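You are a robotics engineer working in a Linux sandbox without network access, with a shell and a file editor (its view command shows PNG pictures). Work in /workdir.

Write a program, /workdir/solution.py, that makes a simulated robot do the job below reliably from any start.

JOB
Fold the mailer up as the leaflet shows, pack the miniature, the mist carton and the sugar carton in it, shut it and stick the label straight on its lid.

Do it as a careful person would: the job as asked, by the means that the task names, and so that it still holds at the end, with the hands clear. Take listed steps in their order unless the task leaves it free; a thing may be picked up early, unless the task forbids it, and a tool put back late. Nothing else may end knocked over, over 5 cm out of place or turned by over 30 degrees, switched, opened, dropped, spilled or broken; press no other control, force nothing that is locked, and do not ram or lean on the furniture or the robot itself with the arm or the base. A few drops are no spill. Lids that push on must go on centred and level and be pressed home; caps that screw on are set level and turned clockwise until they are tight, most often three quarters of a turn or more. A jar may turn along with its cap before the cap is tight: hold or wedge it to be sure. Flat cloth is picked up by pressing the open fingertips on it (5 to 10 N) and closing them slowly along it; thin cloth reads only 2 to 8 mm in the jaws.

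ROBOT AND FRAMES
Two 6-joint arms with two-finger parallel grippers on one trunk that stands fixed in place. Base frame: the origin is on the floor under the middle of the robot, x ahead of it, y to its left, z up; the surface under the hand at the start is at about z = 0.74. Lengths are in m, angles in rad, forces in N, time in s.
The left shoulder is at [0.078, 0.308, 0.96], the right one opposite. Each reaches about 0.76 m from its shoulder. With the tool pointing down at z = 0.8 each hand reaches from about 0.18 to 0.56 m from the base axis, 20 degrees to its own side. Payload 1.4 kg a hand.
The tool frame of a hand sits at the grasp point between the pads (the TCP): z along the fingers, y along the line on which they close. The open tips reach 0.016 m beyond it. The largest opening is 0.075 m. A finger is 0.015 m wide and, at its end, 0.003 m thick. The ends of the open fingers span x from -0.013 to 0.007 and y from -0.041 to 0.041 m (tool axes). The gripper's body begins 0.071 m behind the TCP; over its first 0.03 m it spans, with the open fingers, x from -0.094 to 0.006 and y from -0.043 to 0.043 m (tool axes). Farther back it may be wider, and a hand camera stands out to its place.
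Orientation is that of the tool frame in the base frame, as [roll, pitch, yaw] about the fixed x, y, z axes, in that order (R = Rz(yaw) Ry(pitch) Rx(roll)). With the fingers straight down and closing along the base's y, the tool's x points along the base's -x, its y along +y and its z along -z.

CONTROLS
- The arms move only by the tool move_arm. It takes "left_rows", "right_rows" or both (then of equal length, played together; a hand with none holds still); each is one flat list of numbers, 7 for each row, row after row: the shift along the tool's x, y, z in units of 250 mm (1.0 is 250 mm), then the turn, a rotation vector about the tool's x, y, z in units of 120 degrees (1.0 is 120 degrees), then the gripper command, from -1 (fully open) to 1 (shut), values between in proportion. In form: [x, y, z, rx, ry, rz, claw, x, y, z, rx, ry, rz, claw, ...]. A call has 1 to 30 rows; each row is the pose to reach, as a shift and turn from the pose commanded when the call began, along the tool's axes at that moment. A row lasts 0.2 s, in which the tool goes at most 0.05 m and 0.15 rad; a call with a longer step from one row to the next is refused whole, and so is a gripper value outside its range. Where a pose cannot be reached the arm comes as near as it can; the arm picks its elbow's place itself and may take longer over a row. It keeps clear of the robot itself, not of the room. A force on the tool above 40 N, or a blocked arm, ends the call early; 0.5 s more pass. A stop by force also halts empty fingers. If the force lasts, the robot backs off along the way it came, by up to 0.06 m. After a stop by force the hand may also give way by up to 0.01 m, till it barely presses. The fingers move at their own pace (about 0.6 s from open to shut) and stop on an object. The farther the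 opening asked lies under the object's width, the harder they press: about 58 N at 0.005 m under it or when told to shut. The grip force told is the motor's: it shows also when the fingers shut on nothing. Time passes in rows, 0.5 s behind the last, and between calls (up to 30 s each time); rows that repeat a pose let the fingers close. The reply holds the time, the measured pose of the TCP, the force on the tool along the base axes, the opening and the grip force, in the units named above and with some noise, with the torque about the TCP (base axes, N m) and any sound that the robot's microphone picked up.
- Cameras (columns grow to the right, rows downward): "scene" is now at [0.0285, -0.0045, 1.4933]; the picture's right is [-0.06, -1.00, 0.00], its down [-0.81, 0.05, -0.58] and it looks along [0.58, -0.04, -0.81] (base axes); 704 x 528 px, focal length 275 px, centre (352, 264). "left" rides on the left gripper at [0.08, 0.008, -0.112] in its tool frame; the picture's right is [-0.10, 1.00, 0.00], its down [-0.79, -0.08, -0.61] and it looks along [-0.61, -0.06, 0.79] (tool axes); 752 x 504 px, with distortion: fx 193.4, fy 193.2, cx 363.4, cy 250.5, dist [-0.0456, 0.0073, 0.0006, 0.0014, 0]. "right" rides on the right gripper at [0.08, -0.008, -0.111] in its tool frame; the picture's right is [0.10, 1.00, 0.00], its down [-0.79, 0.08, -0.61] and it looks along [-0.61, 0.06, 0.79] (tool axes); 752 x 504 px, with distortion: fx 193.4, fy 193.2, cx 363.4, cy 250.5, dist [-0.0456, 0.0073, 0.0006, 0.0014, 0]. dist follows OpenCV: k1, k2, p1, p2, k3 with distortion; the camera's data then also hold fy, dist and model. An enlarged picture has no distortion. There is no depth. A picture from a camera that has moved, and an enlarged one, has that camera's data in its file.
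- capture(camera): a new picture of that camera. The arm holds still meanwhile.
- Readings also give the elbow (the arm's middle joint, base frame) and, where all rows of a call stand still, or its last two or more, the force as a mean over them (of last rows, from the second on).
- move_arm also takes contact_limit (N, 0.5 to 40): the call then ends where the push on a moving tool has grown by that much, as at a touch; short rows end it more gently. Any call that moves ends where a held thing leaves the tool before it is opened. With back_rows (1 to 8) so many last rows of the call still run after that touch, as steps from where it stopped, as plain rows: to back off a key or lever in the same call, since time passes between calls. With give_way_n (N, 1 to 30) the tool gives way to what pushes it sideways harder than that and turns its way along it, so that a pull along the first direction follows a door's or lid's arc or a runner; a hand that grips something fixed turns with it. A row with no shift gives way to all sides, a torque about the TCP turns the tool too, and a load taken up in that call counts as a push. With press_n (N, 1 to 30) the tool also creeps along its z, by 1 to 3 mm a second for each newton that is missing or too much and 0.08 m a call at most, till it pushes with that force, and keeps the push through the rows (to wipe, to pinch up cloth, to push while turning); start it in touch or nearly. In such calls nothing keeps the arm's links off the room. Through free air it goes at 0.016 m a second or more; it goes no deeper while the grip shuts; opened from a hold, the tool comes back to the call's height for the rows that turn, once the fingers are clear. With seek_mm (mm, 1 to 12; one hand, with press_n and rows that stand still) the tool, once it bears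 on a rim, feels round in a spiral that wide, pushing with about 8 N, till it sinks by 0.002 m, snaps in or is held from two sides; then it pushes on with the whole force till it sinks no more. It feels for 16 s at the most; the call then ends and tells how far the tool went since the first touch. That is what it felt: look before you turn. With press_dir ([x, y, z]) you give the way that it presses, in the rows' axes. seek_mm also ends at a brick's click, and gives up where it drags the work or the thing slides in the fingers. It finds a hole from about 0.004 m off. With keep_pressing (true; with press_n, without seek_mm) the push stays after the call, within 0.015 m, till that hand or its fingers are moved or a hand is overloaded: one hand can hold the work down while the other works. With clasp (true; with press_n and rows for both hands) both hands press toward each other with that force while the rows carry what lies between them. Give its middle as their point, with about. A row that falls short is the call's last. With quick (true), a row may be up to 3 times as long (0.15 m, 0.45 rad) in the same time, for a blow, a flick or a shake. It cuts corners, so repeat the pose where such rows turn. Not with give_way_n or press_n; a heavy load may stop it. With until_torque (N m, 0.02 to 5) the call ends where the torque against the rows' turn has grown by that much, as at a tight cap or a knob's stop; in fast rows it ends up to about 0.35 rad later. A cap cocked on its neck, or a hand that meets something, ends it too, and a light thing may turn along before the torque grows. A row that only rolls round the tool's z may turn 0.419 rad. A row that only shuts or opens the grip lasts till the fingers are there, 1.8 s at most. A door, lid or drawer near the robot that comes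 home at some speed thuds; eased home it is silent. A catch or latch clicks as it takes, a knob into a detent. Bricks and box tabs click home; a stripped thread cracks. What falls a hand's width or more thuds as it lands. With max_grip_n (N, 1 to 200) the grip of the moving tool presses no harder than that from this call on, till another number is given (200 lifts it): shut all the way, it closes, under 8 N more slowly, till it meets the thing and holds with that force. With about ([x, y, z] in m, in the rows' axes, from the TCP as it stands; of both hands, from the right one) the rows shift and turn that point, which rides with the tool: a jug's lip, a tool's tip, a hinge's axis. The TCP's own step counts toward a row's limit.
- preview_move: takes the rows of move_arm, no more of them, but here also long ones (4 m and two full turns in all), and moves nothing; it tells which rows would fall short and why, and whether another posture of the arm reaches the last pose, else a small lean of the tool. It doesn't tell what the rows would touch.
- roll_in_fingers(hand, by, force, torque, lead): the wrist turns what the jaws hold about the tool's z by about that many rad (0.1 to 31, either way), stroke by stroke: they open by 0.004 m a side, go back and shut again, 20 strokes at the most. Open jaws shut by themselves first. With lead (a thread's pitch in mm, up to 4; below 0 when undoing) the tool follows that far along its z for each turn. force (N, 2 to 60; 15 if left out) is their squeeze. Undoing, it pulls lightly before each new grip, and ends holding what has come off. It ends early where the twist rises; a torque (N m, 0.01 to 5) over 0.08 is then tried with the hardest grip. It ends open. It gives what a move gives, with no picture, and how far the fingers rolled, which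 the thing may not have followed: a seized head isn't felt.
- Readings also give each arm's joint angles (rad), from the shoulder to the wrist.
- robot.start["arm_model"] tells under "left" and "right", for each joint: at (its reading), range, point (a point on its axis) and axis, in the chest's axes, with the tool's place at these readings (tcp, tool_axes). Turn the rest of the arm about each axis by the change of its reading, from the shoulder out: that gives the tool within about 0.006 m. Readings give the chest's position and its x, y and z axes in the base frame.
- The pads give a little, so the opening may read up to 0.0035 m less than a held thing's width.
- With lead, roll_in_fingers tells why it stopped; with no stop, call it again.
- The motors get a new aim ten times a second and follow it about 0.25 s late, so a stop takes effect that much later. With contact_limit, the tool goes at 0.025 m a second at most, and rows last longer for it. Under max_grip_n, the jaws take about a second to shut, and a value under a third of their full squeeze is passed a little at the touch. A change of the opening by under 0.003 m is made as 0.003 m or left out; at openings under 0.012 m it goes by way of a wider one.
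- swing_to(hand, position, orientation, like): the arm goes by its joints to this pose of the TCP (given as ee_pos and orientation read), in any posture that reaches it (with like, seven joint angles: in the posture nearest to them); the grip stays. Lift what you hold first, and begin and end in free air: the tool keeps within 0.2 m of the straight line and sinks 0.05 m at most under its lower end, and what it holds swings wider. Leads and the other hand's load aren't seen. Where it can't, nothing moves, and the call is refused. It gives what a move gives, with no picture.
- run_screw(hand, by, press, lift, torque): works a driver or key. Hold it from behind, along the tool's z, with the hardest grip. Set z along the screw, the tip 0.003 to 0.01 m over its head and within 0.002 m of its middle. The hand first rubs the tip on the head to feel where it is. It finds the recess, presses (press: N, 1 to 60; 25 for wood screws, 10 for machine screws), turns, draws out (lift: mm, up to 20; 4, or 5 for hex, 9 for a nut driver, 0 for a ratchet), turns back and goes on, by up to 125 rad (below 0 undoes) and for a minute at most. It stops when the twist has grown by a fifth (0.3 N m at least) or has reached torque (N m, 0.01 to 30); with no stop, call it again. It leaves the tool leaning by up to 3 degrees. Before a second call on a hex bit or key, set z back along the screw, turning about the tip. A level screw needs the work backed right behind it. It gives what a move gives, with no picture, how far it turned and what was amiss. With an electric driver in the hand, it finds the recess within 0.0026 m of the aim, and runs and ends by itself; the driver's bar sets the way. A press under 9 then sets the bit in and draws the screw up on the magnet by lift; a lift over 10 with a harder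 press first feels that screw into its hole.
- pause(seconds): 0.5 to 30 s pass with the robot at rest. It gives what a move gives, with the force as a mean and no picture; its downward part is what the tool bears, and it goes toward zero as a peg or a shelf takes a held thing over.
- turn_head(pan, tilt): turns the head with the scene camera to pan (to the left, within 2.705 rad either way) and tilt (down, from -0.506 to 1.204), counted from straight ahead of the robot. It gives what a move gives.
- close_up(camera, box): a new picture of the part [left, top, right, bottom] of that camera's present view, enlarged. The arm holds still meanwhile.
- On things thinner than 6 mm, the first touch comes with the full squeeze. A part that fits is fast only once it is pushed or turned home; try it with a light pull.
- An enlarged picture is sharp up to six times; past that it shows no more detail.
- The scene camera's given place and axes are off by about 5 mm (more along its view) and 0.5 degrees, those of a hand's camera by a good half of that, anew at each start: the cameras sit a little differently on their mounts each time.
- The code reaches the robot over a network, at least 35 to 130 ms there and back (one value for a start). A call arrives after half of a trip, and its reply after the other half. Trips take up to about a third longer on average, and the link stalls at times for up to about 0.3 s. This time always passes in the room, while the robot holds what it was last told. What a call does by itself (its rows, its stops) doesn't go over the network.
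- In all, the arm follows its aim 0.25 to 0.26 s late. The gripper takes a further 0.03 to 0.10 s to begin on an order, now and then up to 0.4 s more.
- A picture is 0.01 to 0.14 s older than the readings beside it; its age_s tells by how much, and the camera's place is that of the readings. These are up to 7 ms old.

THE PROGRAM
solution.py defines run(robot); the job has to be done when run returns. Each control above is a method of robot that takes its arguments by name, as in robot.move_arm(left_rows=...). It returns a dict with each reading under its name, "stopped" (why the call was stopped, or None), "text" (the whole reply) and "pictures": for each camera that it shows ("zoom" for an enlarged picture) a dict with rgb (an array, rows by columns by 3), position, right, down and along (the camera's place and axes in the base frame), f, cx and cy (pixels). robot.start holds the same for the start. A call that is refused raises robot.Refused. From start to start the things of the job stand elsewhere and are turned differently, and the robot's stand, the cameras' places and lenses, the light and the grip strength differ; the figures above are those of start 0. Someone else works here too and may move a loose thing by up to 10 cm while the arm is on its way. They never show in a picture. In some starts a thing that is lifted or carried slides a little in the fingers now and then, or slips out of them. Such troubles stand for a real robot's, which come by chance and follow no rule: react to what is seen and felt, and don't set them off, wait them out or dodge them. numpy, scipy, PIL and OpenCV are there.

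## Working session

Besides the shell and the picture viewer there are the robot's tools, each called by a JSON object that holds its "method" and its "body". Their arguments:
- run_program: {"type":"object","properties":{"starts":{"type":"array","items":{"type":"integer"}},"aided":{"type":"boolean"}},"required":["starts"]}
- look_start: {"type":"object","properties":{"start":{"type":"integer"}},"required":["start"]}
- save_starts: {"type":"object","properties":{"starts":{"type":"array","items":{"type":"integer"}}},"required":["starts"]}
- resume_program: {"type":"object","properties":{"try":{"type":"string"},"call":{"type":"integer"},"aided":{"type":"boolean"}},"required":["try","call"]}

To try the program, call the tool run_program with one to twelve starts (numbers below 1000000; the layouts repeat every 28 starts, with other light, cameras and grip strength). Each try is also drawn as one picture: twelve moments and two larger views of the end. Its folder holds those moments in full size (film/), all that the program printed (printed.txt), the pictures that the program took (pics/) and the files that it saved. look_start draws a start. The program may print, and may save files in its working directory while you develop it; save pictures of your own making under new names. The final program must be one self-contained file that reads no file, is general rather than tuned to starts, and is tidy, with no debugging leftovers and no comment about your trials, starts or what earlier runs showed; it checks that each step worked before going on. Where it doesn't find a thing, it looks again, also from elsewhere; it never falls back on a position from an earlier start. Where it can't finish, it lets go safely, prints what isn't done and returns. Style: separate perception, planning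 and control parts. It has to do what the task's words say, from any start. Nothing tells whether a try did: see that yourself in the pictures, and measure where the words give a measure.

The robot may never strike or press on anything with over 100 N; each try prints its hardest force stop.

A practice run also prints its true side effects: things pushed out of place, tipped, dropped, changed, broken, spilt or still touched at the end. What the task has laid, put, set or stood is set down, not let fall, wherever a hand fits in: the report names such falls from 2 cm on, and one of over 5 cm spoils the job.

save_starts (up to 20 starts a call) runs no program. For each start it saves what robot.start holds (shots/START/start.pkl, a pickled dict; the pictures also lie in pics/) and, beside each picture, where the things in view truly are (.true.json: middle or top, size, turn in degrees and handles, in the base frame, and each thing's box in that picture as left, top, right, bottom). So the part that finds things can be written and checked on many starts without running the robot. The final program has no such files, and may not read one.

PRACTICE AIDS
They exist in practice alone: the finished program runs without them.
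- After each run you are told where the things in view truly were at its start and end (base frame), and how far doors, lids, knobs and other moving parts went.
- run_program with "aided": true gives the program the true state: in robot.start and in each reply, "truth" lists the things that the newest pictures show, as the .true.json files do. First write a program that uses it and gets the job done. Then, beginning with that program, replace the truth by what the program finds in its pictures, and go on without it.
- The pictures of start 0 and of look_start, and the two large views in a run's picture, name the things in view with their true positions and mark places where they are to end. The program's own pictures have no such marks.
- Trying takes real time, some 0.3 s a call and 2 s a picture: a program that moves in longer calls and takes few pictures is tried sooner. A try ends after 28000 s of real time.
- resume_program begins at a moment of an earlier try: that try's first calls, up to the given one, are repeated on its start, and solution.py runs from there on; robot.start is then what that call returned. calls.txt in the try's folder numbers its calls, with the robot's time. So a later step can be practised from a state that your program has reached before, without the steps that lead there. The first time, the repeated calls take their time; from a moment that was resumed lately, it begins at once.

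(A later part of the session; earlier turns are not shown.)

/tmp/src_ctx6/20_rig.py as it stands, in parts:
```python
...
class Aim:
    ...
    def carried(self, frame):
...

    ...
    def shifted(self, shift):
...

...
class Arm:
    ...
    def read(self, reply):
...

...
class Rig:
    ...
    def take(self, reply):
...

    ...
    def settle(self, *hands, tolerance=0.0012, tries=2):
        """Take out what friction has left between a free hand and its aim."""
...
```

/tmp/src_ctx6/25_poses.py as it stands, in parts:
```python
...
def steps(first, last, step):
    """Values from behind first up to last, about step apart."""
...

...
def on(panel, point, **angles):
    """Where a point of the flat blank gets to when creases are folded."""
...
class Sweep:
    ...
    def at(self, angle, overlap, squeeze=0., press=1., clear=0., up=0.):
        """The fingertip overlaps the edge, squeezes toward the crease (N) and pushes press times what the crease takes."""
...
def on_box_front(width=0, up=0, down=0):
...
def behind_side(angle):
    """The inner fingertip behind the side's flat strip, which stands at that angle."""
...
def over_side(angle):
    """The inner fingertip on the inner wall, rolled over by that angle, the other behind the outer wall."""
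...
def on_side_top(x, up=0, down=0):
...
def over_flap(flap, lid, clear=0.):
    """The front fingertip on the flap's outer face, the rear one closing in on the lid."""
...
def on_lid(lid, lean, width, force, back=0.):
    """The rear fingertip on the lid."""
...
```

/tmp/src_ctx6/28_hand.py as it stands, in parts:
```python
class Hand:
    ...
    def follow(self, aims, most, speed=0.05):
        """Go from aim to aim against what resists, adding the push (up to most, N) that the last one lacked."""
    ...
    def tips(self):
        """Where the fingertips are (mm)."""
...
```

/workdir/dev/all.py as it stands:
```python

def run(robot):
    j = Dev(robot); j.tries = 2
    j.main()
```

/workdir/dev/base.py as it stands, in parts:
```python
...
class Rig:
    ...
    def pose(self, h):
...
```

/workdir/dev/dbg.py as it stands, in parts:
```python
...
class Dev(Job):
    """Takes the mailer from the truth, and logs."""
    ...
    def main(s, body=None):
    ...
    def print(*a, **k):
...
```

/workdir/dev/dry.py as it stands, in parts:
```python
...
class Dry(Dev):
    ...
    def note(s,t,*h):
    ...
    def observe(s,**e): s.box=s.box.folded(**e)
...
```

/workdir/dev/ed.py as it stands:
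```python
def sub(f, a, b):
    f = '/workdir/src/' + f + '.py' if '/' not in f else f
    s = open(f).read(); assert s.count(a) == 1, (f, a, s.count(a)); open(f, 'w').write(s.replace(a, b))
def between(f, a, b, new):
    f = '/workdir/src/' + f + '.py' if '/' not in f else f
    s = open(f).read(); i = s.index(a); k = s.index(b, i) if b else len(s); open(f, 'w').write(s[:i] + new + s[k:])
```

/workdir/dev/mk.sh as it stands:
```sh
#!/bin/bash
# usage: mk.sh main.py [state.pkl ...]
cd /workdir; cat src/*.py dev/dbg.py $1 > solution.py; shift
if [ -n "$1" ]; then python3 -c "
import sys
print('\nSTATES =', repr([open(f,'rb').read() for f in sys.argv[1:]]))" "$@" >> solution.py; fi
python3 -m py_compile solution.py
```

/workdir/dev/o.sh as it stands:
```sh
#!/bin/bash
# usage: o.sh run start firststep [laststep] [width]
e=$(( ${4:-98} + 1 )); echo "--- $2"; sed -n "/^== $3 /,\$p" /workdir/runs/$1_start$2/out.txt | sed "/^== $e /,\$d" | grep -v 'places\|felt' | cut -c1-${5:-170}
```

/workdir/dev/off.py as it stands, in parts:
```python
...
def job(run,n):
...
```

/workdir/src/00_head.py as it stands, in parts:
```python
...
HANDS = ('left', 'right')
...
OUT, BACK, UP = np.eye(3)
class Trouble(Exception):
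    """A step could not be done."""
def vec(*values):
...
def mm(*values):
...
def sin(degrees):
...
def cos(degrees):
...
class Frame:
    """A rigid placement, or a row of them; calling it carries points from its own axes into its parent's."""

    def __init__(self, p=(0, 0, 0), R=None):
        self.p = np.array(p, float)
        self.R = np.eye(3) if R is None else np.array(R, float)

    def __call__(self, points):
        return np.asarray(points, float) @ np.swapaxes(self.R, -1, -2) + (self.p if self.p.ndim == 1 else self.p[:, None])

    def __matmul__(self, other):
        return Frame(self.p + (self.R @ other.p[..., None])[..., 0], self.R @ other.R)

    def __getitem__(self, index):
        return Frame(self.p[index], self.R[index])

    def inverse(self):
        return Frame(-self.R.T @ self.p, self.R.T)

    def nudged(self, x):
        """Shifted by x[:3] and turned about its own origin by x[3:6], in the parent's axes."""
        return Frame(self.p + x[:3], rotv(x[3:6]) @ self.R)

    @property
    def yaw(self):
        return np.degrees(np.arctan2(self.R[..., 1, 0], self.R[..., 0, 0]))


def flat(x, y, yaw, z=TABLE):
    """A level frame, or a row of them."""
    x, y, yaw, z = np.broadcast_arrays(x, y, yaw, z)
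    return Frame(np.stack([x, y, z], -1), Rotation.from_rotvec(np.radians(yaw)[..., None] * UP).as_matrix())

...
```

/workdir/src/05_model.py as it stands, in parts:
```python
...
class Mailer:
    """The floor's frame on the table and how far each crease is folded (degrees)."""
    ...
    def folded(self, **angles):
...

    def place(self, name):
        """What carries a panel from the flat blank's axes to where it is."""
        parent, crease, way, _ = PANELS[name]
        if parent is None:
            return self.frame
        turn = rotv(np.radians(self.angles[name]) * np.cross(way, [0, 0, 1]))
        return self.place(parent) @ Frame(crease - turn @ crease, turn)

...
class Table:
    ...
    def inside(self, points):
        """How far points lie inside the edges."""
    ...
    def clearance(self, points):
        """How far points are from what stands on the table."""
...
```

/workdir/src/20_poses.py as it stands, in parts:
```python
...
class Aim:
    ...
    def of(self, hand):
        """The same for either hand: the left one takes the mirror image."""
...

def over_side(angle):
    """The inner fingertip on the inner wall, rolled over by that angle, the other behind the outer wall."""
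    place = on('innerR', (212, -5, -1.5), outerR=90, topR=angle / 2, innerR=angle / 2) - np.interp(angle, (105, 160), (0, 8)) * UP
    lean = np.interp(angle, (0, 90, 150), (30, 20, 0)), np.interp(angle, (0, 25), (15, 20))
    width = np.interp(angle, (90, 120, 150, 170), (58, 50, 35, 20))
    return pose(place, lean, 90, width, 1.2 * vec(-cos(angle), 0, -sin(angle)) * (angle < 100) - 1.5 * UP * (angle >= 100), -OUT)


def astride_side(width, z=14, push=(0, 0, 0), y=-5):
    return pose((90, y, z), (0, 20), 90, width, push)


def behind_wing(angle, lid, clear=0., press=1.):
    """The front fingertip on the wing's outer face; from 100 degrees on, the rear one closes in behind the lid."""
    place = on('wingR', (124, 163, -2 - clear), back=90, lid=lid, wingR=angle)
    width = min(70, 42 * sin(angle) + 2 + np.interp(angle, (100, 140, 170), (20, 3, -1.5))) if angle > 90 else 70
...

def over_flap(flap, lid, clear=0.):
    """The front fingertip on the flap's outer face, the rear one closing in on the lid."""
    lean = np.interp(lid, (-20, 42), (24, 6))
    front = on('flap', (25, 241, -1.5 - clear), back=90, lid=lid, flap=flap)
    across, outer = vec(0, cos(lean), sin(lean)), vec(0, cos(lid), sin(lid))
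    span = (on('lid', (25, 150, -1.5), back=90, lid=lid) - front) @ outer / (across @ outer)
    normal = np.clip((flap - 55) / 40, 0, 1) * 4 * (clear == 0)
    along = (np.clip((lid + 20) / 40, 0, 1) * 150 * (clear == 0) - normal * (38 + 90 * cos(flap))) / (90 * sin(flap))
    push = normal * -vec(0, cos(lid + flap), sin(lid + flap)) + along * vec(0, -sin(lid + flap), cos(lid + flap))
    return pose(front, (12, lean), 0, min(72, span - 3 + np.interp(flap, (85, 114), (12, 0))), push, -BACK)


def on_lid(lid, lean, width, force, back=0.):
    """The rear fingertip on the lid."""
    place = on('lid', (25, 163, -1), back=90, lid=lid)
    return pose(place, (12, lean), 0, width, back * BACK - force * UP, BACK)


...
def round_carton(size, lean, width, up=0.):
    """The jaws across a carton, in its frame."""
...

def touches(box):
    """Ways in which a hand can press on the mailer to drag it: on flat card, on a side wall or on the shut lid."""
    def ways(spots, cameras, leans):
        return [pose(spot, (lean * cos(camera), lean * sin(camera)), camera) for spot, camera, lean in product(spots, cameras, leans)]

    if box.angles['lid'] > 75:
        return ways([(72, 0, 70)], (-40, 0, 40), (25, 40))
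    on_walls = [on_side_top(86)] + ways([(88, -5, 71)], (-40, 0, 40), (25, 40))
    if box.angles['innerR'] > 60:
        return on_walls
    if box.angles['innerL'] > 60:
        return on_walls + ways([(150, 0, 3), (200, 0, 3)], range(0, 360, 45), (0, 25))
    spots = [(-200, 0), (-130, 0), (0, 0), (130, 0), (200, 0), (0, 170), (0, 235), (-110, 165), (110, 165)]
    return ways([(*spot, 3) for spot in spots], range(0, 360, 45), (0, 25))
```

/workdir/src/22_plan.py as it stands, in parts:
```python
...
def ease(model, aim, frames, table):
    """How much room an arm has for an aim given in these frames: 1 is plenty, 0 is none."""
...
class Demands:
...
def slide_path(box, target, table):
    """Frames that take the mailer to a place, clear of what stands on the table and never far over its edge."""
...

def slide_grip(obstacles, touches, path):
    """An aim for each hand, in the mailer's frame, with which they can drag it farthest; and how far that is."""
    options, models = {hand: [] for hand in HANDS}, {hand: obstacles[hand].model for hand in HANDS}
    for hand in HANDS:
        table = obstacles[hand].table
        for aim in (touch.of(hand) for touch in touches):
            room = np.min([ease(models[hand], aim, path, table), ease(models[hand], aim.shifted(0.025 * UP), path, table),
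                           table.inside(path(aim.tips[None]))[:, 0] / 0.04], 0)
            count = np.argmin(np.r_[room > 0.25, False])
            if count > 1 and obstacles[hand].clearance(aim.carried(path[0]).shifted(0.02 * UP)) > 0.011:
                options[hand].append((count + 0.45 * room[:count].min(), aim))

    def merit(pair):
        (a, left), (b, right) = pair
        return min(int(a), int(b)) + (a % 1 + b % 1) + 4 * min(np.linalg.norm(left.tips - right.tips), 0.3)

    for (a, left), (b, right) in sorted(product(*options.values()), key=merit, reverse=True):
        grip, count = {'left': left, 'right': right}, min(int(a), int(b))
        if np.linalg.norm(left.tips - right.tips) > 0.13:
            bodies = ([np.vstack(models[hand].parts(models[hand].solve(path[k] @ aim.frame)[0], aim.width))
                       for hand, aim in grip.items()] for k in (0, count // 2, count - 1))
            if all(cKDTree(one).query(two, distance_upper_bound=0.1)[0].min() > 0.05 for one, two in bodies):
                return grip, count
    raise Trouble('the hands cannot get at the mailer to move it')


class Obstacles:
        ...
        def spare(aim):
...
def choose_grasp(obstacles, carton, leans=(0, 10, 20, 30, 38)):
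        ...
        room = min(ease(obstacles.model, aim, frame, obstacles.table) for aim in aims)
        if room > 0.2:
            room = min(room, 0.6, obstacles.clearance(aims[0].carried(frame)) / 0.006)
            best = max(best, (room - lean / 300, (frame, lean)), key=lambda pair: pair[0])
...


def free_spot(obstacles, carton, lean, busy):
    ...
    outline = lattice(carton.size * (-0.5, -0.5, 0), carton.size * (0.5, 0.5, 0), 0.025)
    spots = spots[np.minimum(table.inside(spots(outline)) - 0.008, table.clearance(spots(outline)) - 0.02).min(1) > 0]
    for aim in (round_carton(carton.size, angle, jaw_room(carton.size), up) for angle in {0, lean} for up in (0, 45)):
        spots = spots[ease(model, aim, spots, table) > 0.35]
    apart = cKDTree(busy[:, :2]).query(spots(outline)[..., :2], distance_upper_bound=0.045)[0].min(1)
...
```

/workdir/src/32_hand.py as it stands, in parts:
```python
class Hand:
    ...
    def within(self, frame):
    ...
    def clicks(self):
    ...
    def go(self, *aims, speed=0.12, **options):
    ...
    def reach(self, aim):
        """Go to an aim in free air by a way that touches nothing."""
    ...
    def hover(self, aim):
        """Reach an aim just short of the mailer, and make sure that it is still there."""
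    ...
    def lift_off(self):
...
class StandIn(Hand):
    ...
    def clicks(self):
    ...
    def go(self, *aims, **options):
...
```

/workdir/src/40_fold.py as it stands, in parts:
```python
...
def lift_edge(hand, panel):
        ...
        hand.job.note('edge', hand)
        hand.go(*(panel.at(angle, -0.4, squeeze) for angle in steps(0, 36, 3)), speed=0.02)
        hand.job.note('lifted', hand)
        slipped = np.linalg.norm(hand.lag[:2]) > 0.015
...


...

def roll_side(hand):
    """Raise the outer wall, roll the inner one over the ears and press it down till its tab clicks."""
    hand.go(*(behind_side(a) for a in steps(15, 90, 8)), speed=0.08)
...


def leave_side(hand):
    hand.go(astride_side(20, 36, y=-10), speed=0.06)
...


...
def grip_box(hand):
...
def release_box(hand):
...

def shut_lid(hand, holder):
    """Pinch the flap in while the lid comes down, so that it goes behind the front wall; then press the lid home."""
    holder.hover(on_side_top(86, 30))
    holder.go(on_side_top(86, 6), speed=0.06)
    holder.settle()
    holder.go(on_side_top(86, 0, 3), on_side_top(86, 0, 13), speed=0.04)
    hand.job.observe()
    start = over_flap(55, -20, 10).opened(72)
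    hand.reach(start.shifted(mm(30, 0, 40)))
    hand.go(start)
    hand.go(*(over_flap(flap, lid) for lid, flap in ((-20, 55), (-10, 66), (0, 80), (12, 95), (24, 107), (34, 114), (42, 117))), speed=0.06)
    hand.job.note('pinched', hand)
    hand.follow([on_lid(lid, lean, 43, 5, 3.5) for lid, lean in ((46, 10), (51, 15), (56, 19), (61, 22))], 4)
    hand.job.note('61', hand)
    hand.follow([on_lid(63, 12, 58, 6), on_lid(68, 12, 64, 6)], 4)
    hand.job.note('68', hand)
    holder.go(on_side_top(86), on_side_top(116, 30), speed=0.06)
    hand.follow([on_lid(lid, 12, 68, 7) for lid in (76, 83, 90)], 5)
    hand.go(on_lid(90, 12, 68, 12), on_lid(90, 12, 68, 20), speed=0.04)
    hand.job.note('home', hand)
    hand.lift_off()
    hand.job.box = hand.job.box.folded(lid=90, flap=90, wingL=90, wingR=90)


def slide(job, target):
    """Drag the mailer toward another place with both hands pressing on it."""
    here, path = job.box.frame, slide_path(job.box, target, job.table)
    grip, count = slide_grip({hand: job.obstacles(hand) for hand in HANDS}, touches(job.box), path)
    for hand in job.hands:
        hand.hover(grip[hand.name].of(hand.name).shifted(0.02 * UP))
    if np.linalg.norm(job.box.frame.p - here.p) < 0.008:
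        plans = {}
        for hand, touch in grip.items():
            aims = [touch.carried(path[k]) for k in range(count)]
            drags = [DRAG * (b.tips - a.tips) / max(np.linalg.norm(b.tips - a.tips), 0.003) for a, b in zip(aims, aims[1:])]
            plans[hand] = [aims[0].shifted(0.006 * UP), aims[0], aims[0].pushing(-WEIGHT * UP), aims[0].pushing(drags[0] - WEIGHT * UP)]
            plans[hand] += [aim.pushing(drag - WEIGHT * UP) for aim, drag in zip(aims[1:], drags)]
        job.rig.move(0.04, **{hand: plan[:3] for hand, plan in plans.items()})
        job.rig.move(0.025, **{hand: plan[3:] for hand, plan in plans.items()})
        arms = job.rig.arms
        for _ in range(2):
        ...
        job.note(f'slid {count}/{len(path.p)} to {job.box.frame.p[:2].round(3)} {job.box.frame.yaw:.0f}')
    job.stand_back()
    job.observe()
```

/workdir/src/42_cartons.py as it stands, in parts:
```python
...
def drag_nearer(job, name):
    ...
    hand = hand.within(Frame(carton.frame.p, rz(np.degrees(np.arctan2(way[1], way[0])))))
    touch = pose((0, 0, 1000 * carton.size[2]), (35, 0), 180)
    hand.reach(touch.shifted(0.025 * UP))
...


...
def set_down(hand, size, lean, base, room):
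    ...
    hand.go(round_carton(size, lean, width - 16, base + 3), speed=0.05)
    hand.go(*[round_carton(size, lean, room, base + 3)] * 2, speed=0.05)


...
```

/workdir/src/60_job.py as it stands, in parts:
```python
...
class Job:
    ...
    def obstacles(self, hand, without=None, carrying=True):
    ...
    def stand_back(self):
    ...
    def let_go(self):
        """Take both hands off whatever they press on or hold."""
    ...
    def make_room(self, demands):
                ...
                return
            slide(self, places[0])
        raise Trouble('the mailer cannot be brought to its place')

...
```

```bash
cd /workdir && cat > /tmp/e1.py <<'EOF'
exec(open('/workdir/dev/ed.py').read())
# 1 lift
sub('40_fold', "        hand.go(*(panel.at(angle, -0.4, squeeze) for angle in steps(0, 36, 3)), speed=0.02)\n",
    "        hand.follow([panel.at(angle, -0.4, squeeze) for angle in steps(0, 36, 9)], 5, speed=0.02)\n")
# 3 roll
between('20_poses', "def over_side(angle):", "def astride_side", '''def over_side(angle):
    """The inner fingertip on the inner wall, rolled over by that angle, the other behind the outer wall."""
    spot = np.interp(angle, (60, 150), (212, 218)), np.interp(angle, (60, 150), (-5, 6)), -1.5
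    lean = np.interp(angle, (0, 90, 150), (30, 20, 0)), np.interp(angle, (0, 25), (15, 20))
    width = np.interp(angle, (90, 120, 150), (60, 56, 39))
    push = np.interp(angle, (60, 120), (1.2, 2)) * vec(-cos(angle), 0, -sin(angle))
    return pose(on('innerR', spot, outerR=90, topR=angle / 2, innerR=angle / 2), lean, 90, width, push, -OUT)


def inside_side(z, out, down=0.):
    """One fingertip low on the rolled inner wall, the other clear of the outer one."""
    return pose((83, 6, z), (-6, 20), 90, 32, out * OUT - down * UP, -OUT)


''')
between('40_fold', "def roll_side(hand):", "def leave_side", '''def roll_side(hand, holder):
    """Raise the outer wall and roll the inner one over the ears; push its foot out and draw it down till its tab clicks."""
    hand.go(*(behind_side(a) for a in steps(15, 90, 8)), speed=0.08)
    hand.job.note('90', hand)
    hand.go(*(over_side(a) for a in steps(0, 150, 15)), speed=0.05)
    hand.job.note(150, hand)
    clicks, hand.rig.brace = hand.clicks, holder.name
    for force in (7, 10, 13):
        hand.go(inside_side(25, force), speed=0.03)
        hand.job.note(f'out {force}', hand, holder)
        hand.go(inside_side(20, force, force - 1), speed=0.03)
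        hand.job.note('down', hand, holder)
        hand.go(inside_side(22, 3), speed=0.03)
        if hand.clicks > clicks:
            hand.go(inside_side(22, 0), speed=0.03)
            hand.rig.brace = None
            return
    raise Trouble('a side wall does not click home')


''')
s = open('/workdir/src/40_fold.py').read().replace("    roll_side(hand)\n", "    roll_side(hand, holder)\n"); open('/workdir/src/40_fold.py','w').write(s)
# 4 shut
between('20_poses', "def over_flap(", "def on_lid(", '''def over_flap(lid, flap, clear=0., width=72, lean=22):
    """The front fingertip on the flap's outer face, with the push that the two creases take."""
    place = on('flap', (10, 248, -1.5 - clear), back=90, lid=lid, flap=flap)
    normal = np.interp(flap, (50, 100, 115), (0.5, 3.3, 5.5))
    along = (np.interp(lid, (-20, 20), (0, 150)) - normal * (45 + 90 * cos(flap))) / (90 * sin(flap))
    push = normal * -vec(0, cos(lid + flap), sin(lid + flap)) + along * vec(0, -sin(lid + flap), cos(lid + flap))
    return pose(place, (12, lean), 0, width, push * (clear == 0), -BACK)


''')
sub('20_poses', "on('lid', (25, 163, -1), back=90, lid=lid)", "on('lid', (10, 163, -1), back=90, lid=lid)")
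between('40_fold', "def shut_lid(", "def slide(", '''def shut_lid(hand, holder):
    """Push the flap in while the lid comes down, so that it goes behind the front wall; then press the lid home."""
    holder.hover(on_side_top(86, 30))
    holder.go(on_side_top(86, 6), speed=0.06)
    holder.settle()
    holder.go(on_side_top(86, 0, 3), on_side_top(86, 0, 20), speed=0.04)
    hand.rig.brace = holder.name
    hand.job.observe()
    lid, flap = hand.job.box.angles['lid'], hand.job.box.angles['flap']
    start = over_flap(lid, flap, 12)
    hand.reach(start.shifted(mm(30, 0, 40)))
    hand.go(start)
    way = [(max(lid, a), b) for a, b in ((lid, flap), (0, 68), (15, 80), (25, 95), (28, 106)) if b >= flap]
    way += [(a, 115) for a in np.linspace(np.clip(lid, 30, 40), 58, 5)]
    hand.follow([over_flap(a, b) for a, b in way], 4)
    hand.job.note('tucked', hand)
    hand.go(over_flap(58, 115, width=46, lean=34), speed=0.04)
    hand.job.note('astride', hand)
    hand.follow([on_lid(61, 25, 46, 5, 3.5), on_lid(64, 12, 58, 6), on_lid(68, 12, 64, 6)], 4)
    hand.job.note('68', hand)
    holder.lift_off()
    holder.go(on_side_top(116, 30), speed=0.06)
    hand.follow([on_lid(lid, 12, 68, 7) for lid in (76, 83, 90)], 5)
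    hand.go(on_lid(90, 12, 68, 12), on_lid(90, 12, 68, 20), speed=0.04)
    hand.job.note('home', hand)
    hand.lift_off()
    hand.job.box = hand.job.box.folded(lid=90, flap=90, wingL=90, wingR=90)


def move_by_wall(job, target):
    """Take the open box by its front wall and draw it toward another place."""
    def reaches():
        path = slide_path(job.box, target, job.table)
        return path, [stroke_length(hand.arm.model, on_box_front().of(hand.name), path, job.table) for hand in job.hands]

    index = int(np.argmax(reaches()[1]))
    hand = job.hands[index]
    grip_box(hand)
    path, lengths = reaches()
    count = max(int(lengths[index]), 1)
    hand.within(Frame()).go(*(on_box_front(down=1).of(hand.name).carried(path[k]) for k in range(count)), speed=0.06)
    job.box = Mailer(path[count - 1], job.box.angles)
    job.note(f'drawn {count}/{len(path.p)} to {job.box.frame.p[:2].round(3)} {job.box.frame.yaw:.0f}')
    release_box(hand)


''')
sub('40_fold', """    job.stand_back()
    job.observe()
""", "")
between('22_plan', "def slide_grip(", "    def merit(pair):", '''def stroke_length(model, aim, path, table):
    """For how many frames of a path a hand can keep an aim; the fraction added tells the room that it has to spare."""
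    room = np.min([ease(model, aim, path, table), ease(model, aim.shifted(0.025 * UP), path, table),
                   table.inside(path(aim.tips[None]))[:, 0] / 0.04], 0)
    count = np.argmin(np.r_[room > np.clip(room[0] - 0.1, 0.25, 0.55), False])
    return count + 0.45 * room[:max(count, 1)].min()


def slide_grip(obstacles, touches, path):
    """An aim for each hand, in the mailer's frame, with which they can drag it farthest; and how far that is."""
    options, models = {hand: [] for hand in HANDS}, {hand: obstacles[hand].model for hand in HANDS}
    for hand in HANDS:
        for aim in (touch.of(hand) for touch in touches):
            length = stroke_length(models[hand], aim, path, obstacles[hand].table)
            if length >= 2 and obstacles[hand].clearance(aim.carried(path[0]).shifted(0.02 * UP)) > 0.011:
                options[hand].append((length, aim))

''')
sub('22_plan', "return min(int(a), int(b)) + (a % 1 + b % 1) + 4 * min(", "return min(int(a), int(b)) + 6 * (min(a % 1, 0.3) + min(b % 1, 0.3)) + 4 * min(")
between('20_poses', "def touches(box):", None, '''def touches(box):
    """Ways in which a hand can press on the mailer to drag it: on flat card or on the shut lid."""
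    if box.shut:
        spots, cameras, leans = [(72, 0, 70)], (-40, 0, 40), (25, 40)
    else:
        spots = [(x, y, 3) for x, y in ((-200, 0), (-130, 0), (0, 0), (130, 0), (200, 0), (0, 170), (0, 235), (-110, 165), (110, 165))]
        cameras, leans = range(0, 360, 45), (0, 25)
    return [pose(spot, (lean * cos(camera), lean * sin(camera)), camera) for spot, camera, lean in product(spots, cameras, leans)]
''')
sub('05_model', """    def place(self, name):""", """    @property
    def shut(self):
        return self.angles['lid'] > 75

    @property
    def stands_open(self):
        return self.angles['innerL'] > 60 and not self.shut

    def place(self, name):""")
sub('60_job', """            slide(self, places[0])
""", """            try:
                (move_by_wall if self.box.stands_open else slide)(self, places[0])
                self.stand_back()
                self.observe()
            except Trouble as trouble:
                print(f'moving the mailer: {trouble}')
                self.let_go()
""")
# 5, 6 cartons
sub('22_plan', "        if room > 0.2:\n", "        if room > 0.42:\n")
sub('22_plan', "ease(model, aim, spots, table) > 0.35]", "ease(model, aim, spots, table) > 0.6]")
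sub('22_plan', "table.clearance(spots(outline)) - 0.02)", "table.clearance(spots(outline)) - 0.03)")
sub('42_cartons', "(35, 0), 180)", "(35, 0), 0)")
sub('42_cartons', "    hand.go(*[round_carton(size, lean, room, base + 3)] * 2, speed=0.05)\n",
 "    hand.go(round_carton(size, lean, room, base + 3), speed=0.05)\n    hand.go(round_carton(size, lean, room, base + 4), max_grip_n=200)\n")
EOF
python3 /tmp/e1.py && cat > dev/h5.py <<'EOF'

def run(robot):
    j = Dev(robot); j.last = 6
    j.main()
EOF
dev/mk.sh dev/h5.py runs/072_start1/state490.pkl && echo ok; cat dev/dry.py; dev/o.sh 072 1 5 6
```

```text
ok
exec(open('/workdir/dev/off.py').read())
class Fake:
    Refused=Exception
    def __init__(s):
        s.F={h:parked(h).frame for h in HANDS}; s.w={h:OPEN for h in HANDS}; s.t=0; s.block=0; s.clamped=False; s.start=s.rep(); s.click=False
    def rep(s,text=''):
        r={'t':s.t,'stopped':None,'text':text}
        for h in HANDS:
            r[h+'_ee_pos']=s.F[h].p; r[h+'_orientation']=Rotation.from_matrix(s.F[h].R).as_euler('xyz'); r[h+'_gripper_width']=s.w[h]; r[h+'_contact_force']=[0,0,0]
        return r
    def preview_move(s,**k): return {'text':''}
    def pause(s,seconds): s.t+=seconds; return s.rep()
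    def move_arm(s,**k):
        for h in HANDS:
            if h+'_rows' in k:
                r=np.reshape(k[h+'_rows'],(-1,7)); n=len(r); r=r[-1]; s.F[h]=s.F[h]@Frame(r[:3]*.25,rotv(r[3:6]*np.radians(120))); w=(1-r[6])*OPEN/2
                if h=='left' and s.block:
                    if w<s.block: w=s.block; s.clamped=True
                    elif s.clamped: s.block=0; s.clamped=False
                s.w[h]=w
        s.t+=0.2*n+0.65
        return s.rep('heard: click' if any(abs(w-0.0072)<1e-4 for w in s.w.values()) and np.random.rand()<0.7 else '')
class Dry(Dev):
    verbose=False
    def keep(s): pass
    def trace(s,*a): pass
    def note(s,t,*h):
        if t and not h and not t.startswith(("take","felt")) and (not t.startswith('places') or s.step==0): print('  ',s.step,t)
    def observe(s,**e): s.box=s.box.folded(**e)
    def locate(s,n): return s.cartons[n]
    def locate_from_hand(s,n): s.rig.robot.r.block=s.cartons[n].size[1]; return s.cartons[n]
    def begin(s,k): s.step=k; s.t0=time.process_time()
    def end(s,k):
        if time.process_time()-s.t0>8: print('  slow',k,round(time.process_time()-s.t0))
def drag_nearer(job,name,real=drag_nearer):
    real(job,name); c=job.cartons[name]; w=shoulder('left')-c.frame.p; w[2]=0; job.cartons[name]=Block(Frame(c.frame.p+0.06*unit(w),c.frame.R),c.size); print('drag',name)
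Hand.lag=np.zeros(3)
Rig.settle=lambda *a,**k:None
def dry(i):
    D=survey(i); V=D['v']; j=Dry(Fake()); j.tint=table_tint(V['table'])
    for k,v in V.items():
        if v.dist is None: v.balance(j.tint)
    j.label=find_label(V['label']); j.table=find_table(V['table'],D['B'],feeder_under(j.label)); j.box=Mailer(D['B'])
    for h in HANDS: j.rig.arms[h].model.x=D['x'][h]; j.rig.arms[h].restart(j.rig.arms[h].command)
    for n in CARTONS: j.cartons[n]=find_carton(V[n],n,lambda p:True)
    j.tilt,j.skew=max(product((40,33,26),(22,11,0)),key=lambda way:min(0.5,*(ease(j.models['right'],aim,j.label,None) for aim in label_stroke(*way))))
    print('START',i,j.tilt,j.skew); t=time.process_time()
    try: j.work()
    except Trouble as e: print('END',e)
    print('sim',round(j.rig.reply['t']),'calls',j.rig.robot.n,'cpu',round(time.process_time()-t))
if __name__=='__main__':
    for i in sys.argv[1:]: dry(int(i))
--- 1
== 5 the back and left walls state490 t=556
#506 slid 4/4 to [ 0.403 -0.06 ] -80
 507 park |-2,3,-0
 510 park |-2,3,-0
 513 obs |-2,3,-0
 521 obs F=90 
 530 turned R(e 0,1,2 L 0,-4,4 w2) F=93 B=57 beR=90 |0,0,-0 t3
 534 rest 29.4 R(e 1,-1,-1 L -0,-0,0 w14) F=90 B=27 
 539 turned R(e 0,-0,0 L 1,-4,4 w2) B=83 
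 543 rest 45.84 R(e -0,-1,-0 L 0,-0,0 w14) B=42 
 548 turned R(e 0,-1,0 L 0,1,0 w2) B=89 
 555 obs F=87 
 560 lid back L(e -1,-5,-0 L -1,3,-4 w0) Lid=-48 Fl=-4 
 564 obs Lid=-26 
 569 raised R(e 0,-0,-3 L 0,-3,4 w2) B=64 |0,2,2 t25
 576 obs B=87 oL=9 tL=6 iL=6 |3,2,2 t3
 579 90 L(e -4,-0,2 L -1,0,-1 w58) oL=86 |1,-0,-1 t3
 584 170 L(e -7,1,4 L 1,1,-4 w27) beL=93 oL=90 tL=98 iL=62 |1,-0,-1 t3
 589 12 L(e -6,-2,-4 L 1,0,-13 w23) beL=89 tL=95 iL=67 |-0,-2,0 t3
 592 21 L(e -6,-3,-9 L 2,-0,-19 w26) iL=71 
 595 21 L(e -6,-3,-10 L 2,-0,-19 w26) tL=92 
#597 STOP stopped in row 9 (left hand): the held thing left the tool; the commanded pose is now the measured one
#603 STOP stopped in row 3 (left hand): the held thing left the tool; the commanded pose is now the measured one
 610 12 L(e -3,-3,1 L 0,1,-16 w17) tL=81 iL=88 |-1,-6,0
 613 21 L(e -2,-6,-17 L 2,-1,-16 w20) tL=76 iL=94 |-1,-6,0
 616 21 L(e -2,-6,-17 L 2,-1,-16 w20) |-1,-6,0
#618 STOP stopped in row 9 (left hand): the held thing left the tool; the commanded pose is now the measured one
#626 heard: click
 627 12 L(e 1,-1,-3 L 0,0,-14 w10) tL=84 |-1,-6,0
 634 park |-1,-6,0
 641 park |-1,-6,0
 644 obs |-1,-6,0
== 6 the right wall state644 t=731
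#662 slid 12/12 to [0.365 0.1  ] -80
 663 park |11,12,-1
 666 park Lid=-23 |11,12,-1
 669 obs |11,12,-1
 681 raised L(e 2,-2,-2 L 0,-1,5 w9) |-3,-1,-0
 688 obs oR=10 tR=6 iR=5 |-3,0,-0
 691 90 R(e -4,-11,-9 L -0,2,-0 w58) oR=88 
 696 170 R(e -5,-11,1 L 0,3,-7 w22) tR=83 iR=83 
 701 12 R(e -2,-15,-12 L 1,1,-12 w9) tR=70 iR=110 
 704 21 R(e -0,-19,-6 L 0,2,-24 w9) 
#706 STOP stopped in row 1 (right hand): the force on the tool passed its limit at 80 N (the readings are from after the
the right wall: a move was stopped (stopped in row 1 (right hand): the force on the tool passed its limit at 80 N (the readings are from after the stop); the commanded po
 715 obs tR=78 iR=102 |1,-5,-1
```

```bash
cd /workdir && sed -i 's/abs(w-0.0072)/abs(w-0.032)/' dev/dry.py && time python3 dev/dry.py 4 15 2>&1 | cut -c1-330
```

```text
START 4 40 22
   0 places 428,-40,-90:0.0 428,-40,-90:0.0 428,-40,-90:0.0 428,-40,-90:0.0 428,-40,-90:0.0 428,-40,-90:1.1 403,20,-90:0.0 403,20,-90:0.0 403,20,-90:0.0 403,20,-90:0.0 403,20,-90:0.0 403,20,-90:0.2 403,20,-90:0.0 440,-40,-90:0.1 440,-40,-90:0.1
   0 aside mist carton [0.35  0.295 0.74 ] 90
   0 slid 5/5 to [ 0.428 -0.04 ] -90
   5 aside miniature [0.47  0.385 0.74 ] 180
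   6 drawn 7/7 to [0.403 0.02 ] -90
   14 slid 6/6 to [0.415 0.02 ] -80
sim 880 calls 732 cpu 8
START 15 40 22
   0 places 403,-0,-90:0.0 403,-0,-90:0.0 403,-0,-90:0.0 403,-0,-90:0.0 403,-60,-80:0.0 403,-60,-80:0.5 415,100,-90:0.0 415,100,-90:0.0 415,100,-90:0.0 415,100,-90:0.0 403,-0,-90:0.4 403,-0,-90:0.1 403,-0,-90:0.0 403,-0,-90:0.0 403,-0,-90:0.5
   0 slid 8/8 to [ 0.403 -0.   ] -90
   4 slid 8/8 to [ 0.403 -0.06 ] -80
   5 aside miniature [0.455 0.37  0.74 ] 180
   6 drawn 13/13 to [0.415 0.1  ] -90
   10 drawn 9/9 to [ 0.403 -0.   ] -90
sim 886 calls 726 cpu 9
real	0m19.703s
user	0m19.342s
sys	0m0.495s
```

{"method": "resume_program", "body": {"try": "072_start1", "call": 490, "aided": true}}

```text
start 1: the program ran to its end; ended at 791 s after 220 calls; force stops 0; side effects: none; picture: runs/073_start1/film.png
truly, at the start (base frame, m): mailer middle [0.46, 0.029, 0.741], turned -130.0 degrees; miniature middle [0.348, 0.379, 0.75], turned 31.0 degrees; mailer inside top [0.463, 0.027, 0.743], turned -130.0 degrees; mist carton middle [0.4, 0.246, 0.748], turned -131.0 degrees; sugar carton middle [0.54, 0.383, 0.748], turned 162.0 degrees; label middle [0.324, -0.419, 0.815], turned -65.0 degrees; mailer right wall top middle [0.355, -0.097, 0.741], turned to -0.0 degrees (shut 90.0, open 0.0); mailer right inner wall middle [0.332, -0.125, 0.741], turned to -0.0 degrees (shut 90.0, open 0.0); mailer right outer wall middle [0.379, -0.069, 0.741], turned to -0.0 degrees (shut 90.0, open 0.0); mailer right front ear middle [0.329, -0.006, 0.741], turned to -0.0 degrees (shut 90.0, open 0.0); mailer right back ear middle [0.45, -0.106, 0.741], turned to 0.0 degrees (shut 90.0, open 0.0); mailer front wall middle [0.398, 0.08, 0.741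], turned to -0.0 degrees (shut 90.0, open 0.0); mailer right lid wing middle [0.513, -0.153, 0.741], turned to 0.0 degrees (shut 90.0, open 0.0); mailer back wall middle [0.521, -0.022, 0.741], turned to -0.0 degrees (shut 90.0, open 0.0); mailer left front ear middle [0.469, 0.164, 0.741], turned to -0.0 degrees (shut 90.0, open 0.0); mailer lid middle [0.582, -0.072, 0.741], turned to -0.0 degrees (shut 90.0, open 0.0)
truly, at the end (base frame, m): mailer middle [0.369, 0.095, 0.741], turned -80.0 degrees; miniature middle [0.348, 0.379, 0.75], turned 31.0 degrees; mailer inside top [0.373, 0.095, 0.743], turned -80.0 degrees; mist carton middle [0.428, 0.445, 0.748], turned -60.0 degrees; sugar carton middle [0.54, 0.383, 0.748], turned 162.0 degrees; label middle [0.324, -0.419, 0.815], turned -65.0 degrees; label feeder middle [0.37, -0.399, 0.777], turned -65.0 degrees; mailer left lid wing middle [0.417, 0.211, 0.848], turned to 0.4 degrees (shut 90.0, open 0.0); mailer left wall top middle [0.353, 0.183, 0.809], turned to 82.8 degrees (shut 90.0, open 0.0); mailer left outer wall middle [0.353, 0.187, 0.775], turned to 89.6 degrees (shut 90.0, open 0.0); mailer left front ear middle [0.327, 0.179, 0.773], turned to 89.4 degrees (shut 90.0, open 0.0); mailer left inner wall middle [0.354, 0.18, 0.777], turned to 96.6 degrees (shut 90.0, open 0.0); mailer left back ear middle [0.38, 0.188, 0.774], turned to 89.4 degrees (shut 90.0, open 0.0)
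truly, parts that move: mailer right wall top turns from 90 (shut) to 0 (open) degrees: -0 at the start, -0.1 to 99.2 on the way, 82.9 at the end; mailer right inner wall turns from 90 (shut) to 0 (open) degrees: -0 at the start, -0 to 110.4 on the way, 96.4 at the end; mailer right outer wall turns from 90 (shut) to 0 (open) degrees: -0 at the start, -0 to 90.3 on the way, 89.6 at the end; mailer right front ear turns from 90 (shut) to 0 (open) degrees: -0 at the start, -27.9 to 152.6 on the way, 89.4 at the end; mailer right back ear turns from 90 (shut) to 0 (open) degrees: 0 at the start, 0 to 164 on the way, 89.4 at the end; mailer front wall turns from 90 (shut) to 0 (open) degrees: -0 at the start, -0 to 147 on the way, 90 at the end; mailer right lid wing turns from 90 (shut) to 0 (open) degrees: 0 at the start, 0 to 1.3 on the way, 1.2 at the end; mailer back wall turns from 90 (shut) to 0 (open) degrees: -0 at the start, -0 to 90 on the way, 89.2 at the end
END: enough
last state 710 t 790.6
```

```bash
cd /workdir; dev/o.sh 073 1 5 6 | sed -n '/lid back/,$p'
```

```text
 561 lid back L(e -1,-4,-1 L -1,3,-3 w0) Lid=-49 Fl=-4 
 565 obs Lid=-26 
 570 raised R(e 1,-1,-3 L 0,-3,3 w2) B=64 |1,2,2 t26
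 577 obs B=87 oL=9 tL=6 iL=6 |3,2,2 t3
 580 90 L(e -5,1,3 L -0,-0,-1 w58) oL=87 |0,0,0 t3
 583 150 L(e 6,-3,-2 L 2,0,-0 w40) beL=94 oL=90 tL=99 iL=58 |0,0,0 t3
 586 out 7 L(e -10,-2,-1 L 9,1,1 w32) R(e 2,-7,-8 L 4,-3,-15 w2) beL=89 iL=64 |-0,-1,0 t3
 589 down L(e -9,-3,3 L 8,2,-9 w32) R(e 2,-7,-9 L 4,-3,-15 w2) |-0,-1,0 t2
 594 out 10 L(e -3,-2,-0 L 11,0,3 w33) R(e 2,-8,-9 L 5,-2,-15 w2) tL=81 iL=88 |-1,-1,-1 t2
 597 down L(e -1,-3,-1 L 10,1,-12 w32) R(e 2,-8,-9 L 5,-3,-15 w2) |-1,-1,-1 t2
 602 out 13 L(e 9,-1,-2 L 12,-0,3 w33) R(e 3,-9,-10 L 7,-3,-15 w2) tL=70 iL=110 |-1,-1,-1 t2
#604 heard: click
 605 down L(e 11,-4,-9 L 13,-0,-11 w33) R(e 3,-9,-10 L 7,-3,-15 w2) tL=82 iL=98 feR=88 |-1,-1,-1 t2
 614 park |-4,-2,-2
 621 park |-4,-2,-2
 624 obs |-4,-2,-2
== 6 the right wall state624 t=711
#634 drawn 12/12 to [0.365 0.1  ] -80
 639 park F=90 |-1,-4,1
 642 obs |-1,-4,1
 654 raised L(e 2,-2,1 L -0,-0,3 w9) 
 661 obs oR=12 tR=7 iR=6 
 664 90 R(e -2,-2,-1 L -1,1,-1 w58) oR=86 
 667 150 R(e 6,-4,-2 L 2,-0,-0 w39) oR=90 tR=99 iR=55 
 670 out 7 R(e -6,-6,-2 L 9,1,1 w33) L(e 3,-4,-1 L 3,1,-14 w9) iR=65 
 673 down R(e -7,-7,1 L 9,2,-8 w33) L(e 3,-4,-1 L 3,1,-14 w9) 
 678 out 10 R(e -4,-5,-2 L 12,1,4 w33) L(e 3,-4,-1 L 4,1,-14 w9) tR=96 |3,0,0
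 681 down R(e -4,-8,-1 L 11,2,-11 w33) L(e 2,-4,-1 L 4,1,-14 w9) iR=67 |3,0,0
 686 out 13 R(e 9,-7,-1 L 12,1,2 w33) L(e 2,-4,-1 L 6,1,-14 w9) tR=70 iR=105 |4,0,0
#688 heard: click
 689 down R(e 13,-10,-12 L 13,0,-10 w33) L(e 1,-4,-1 L 6,1,-15 w9) tR=83 iR=98 |5,0,-1
 698 park |5,0,0
 707 park |4,0,0
 710 obs |4,0,0
END: enough
last state 710 t 790.6
```

```bash
cd /workdir && cat > /tmp/e2.py <<'EOF'
exec(open('/workdir/dev/ed.py').read())
sub('40_fold', """    for force in (7, 10, 13):
        hand.go(inside_side(25, force), speed=0.03)
""", """    for force in (13, 15, 17):
        hand.go(inside_side(25, force, 11.5 - force), speed=0.03)
""")
sub('40_fold', "inside_side(20, force, force - 1)", "inside_side(22, force, force - 4)")
EOF
python3 /tmp/e2.py && dev/mk.sh dev/all.py
```

```text
(no output)
```

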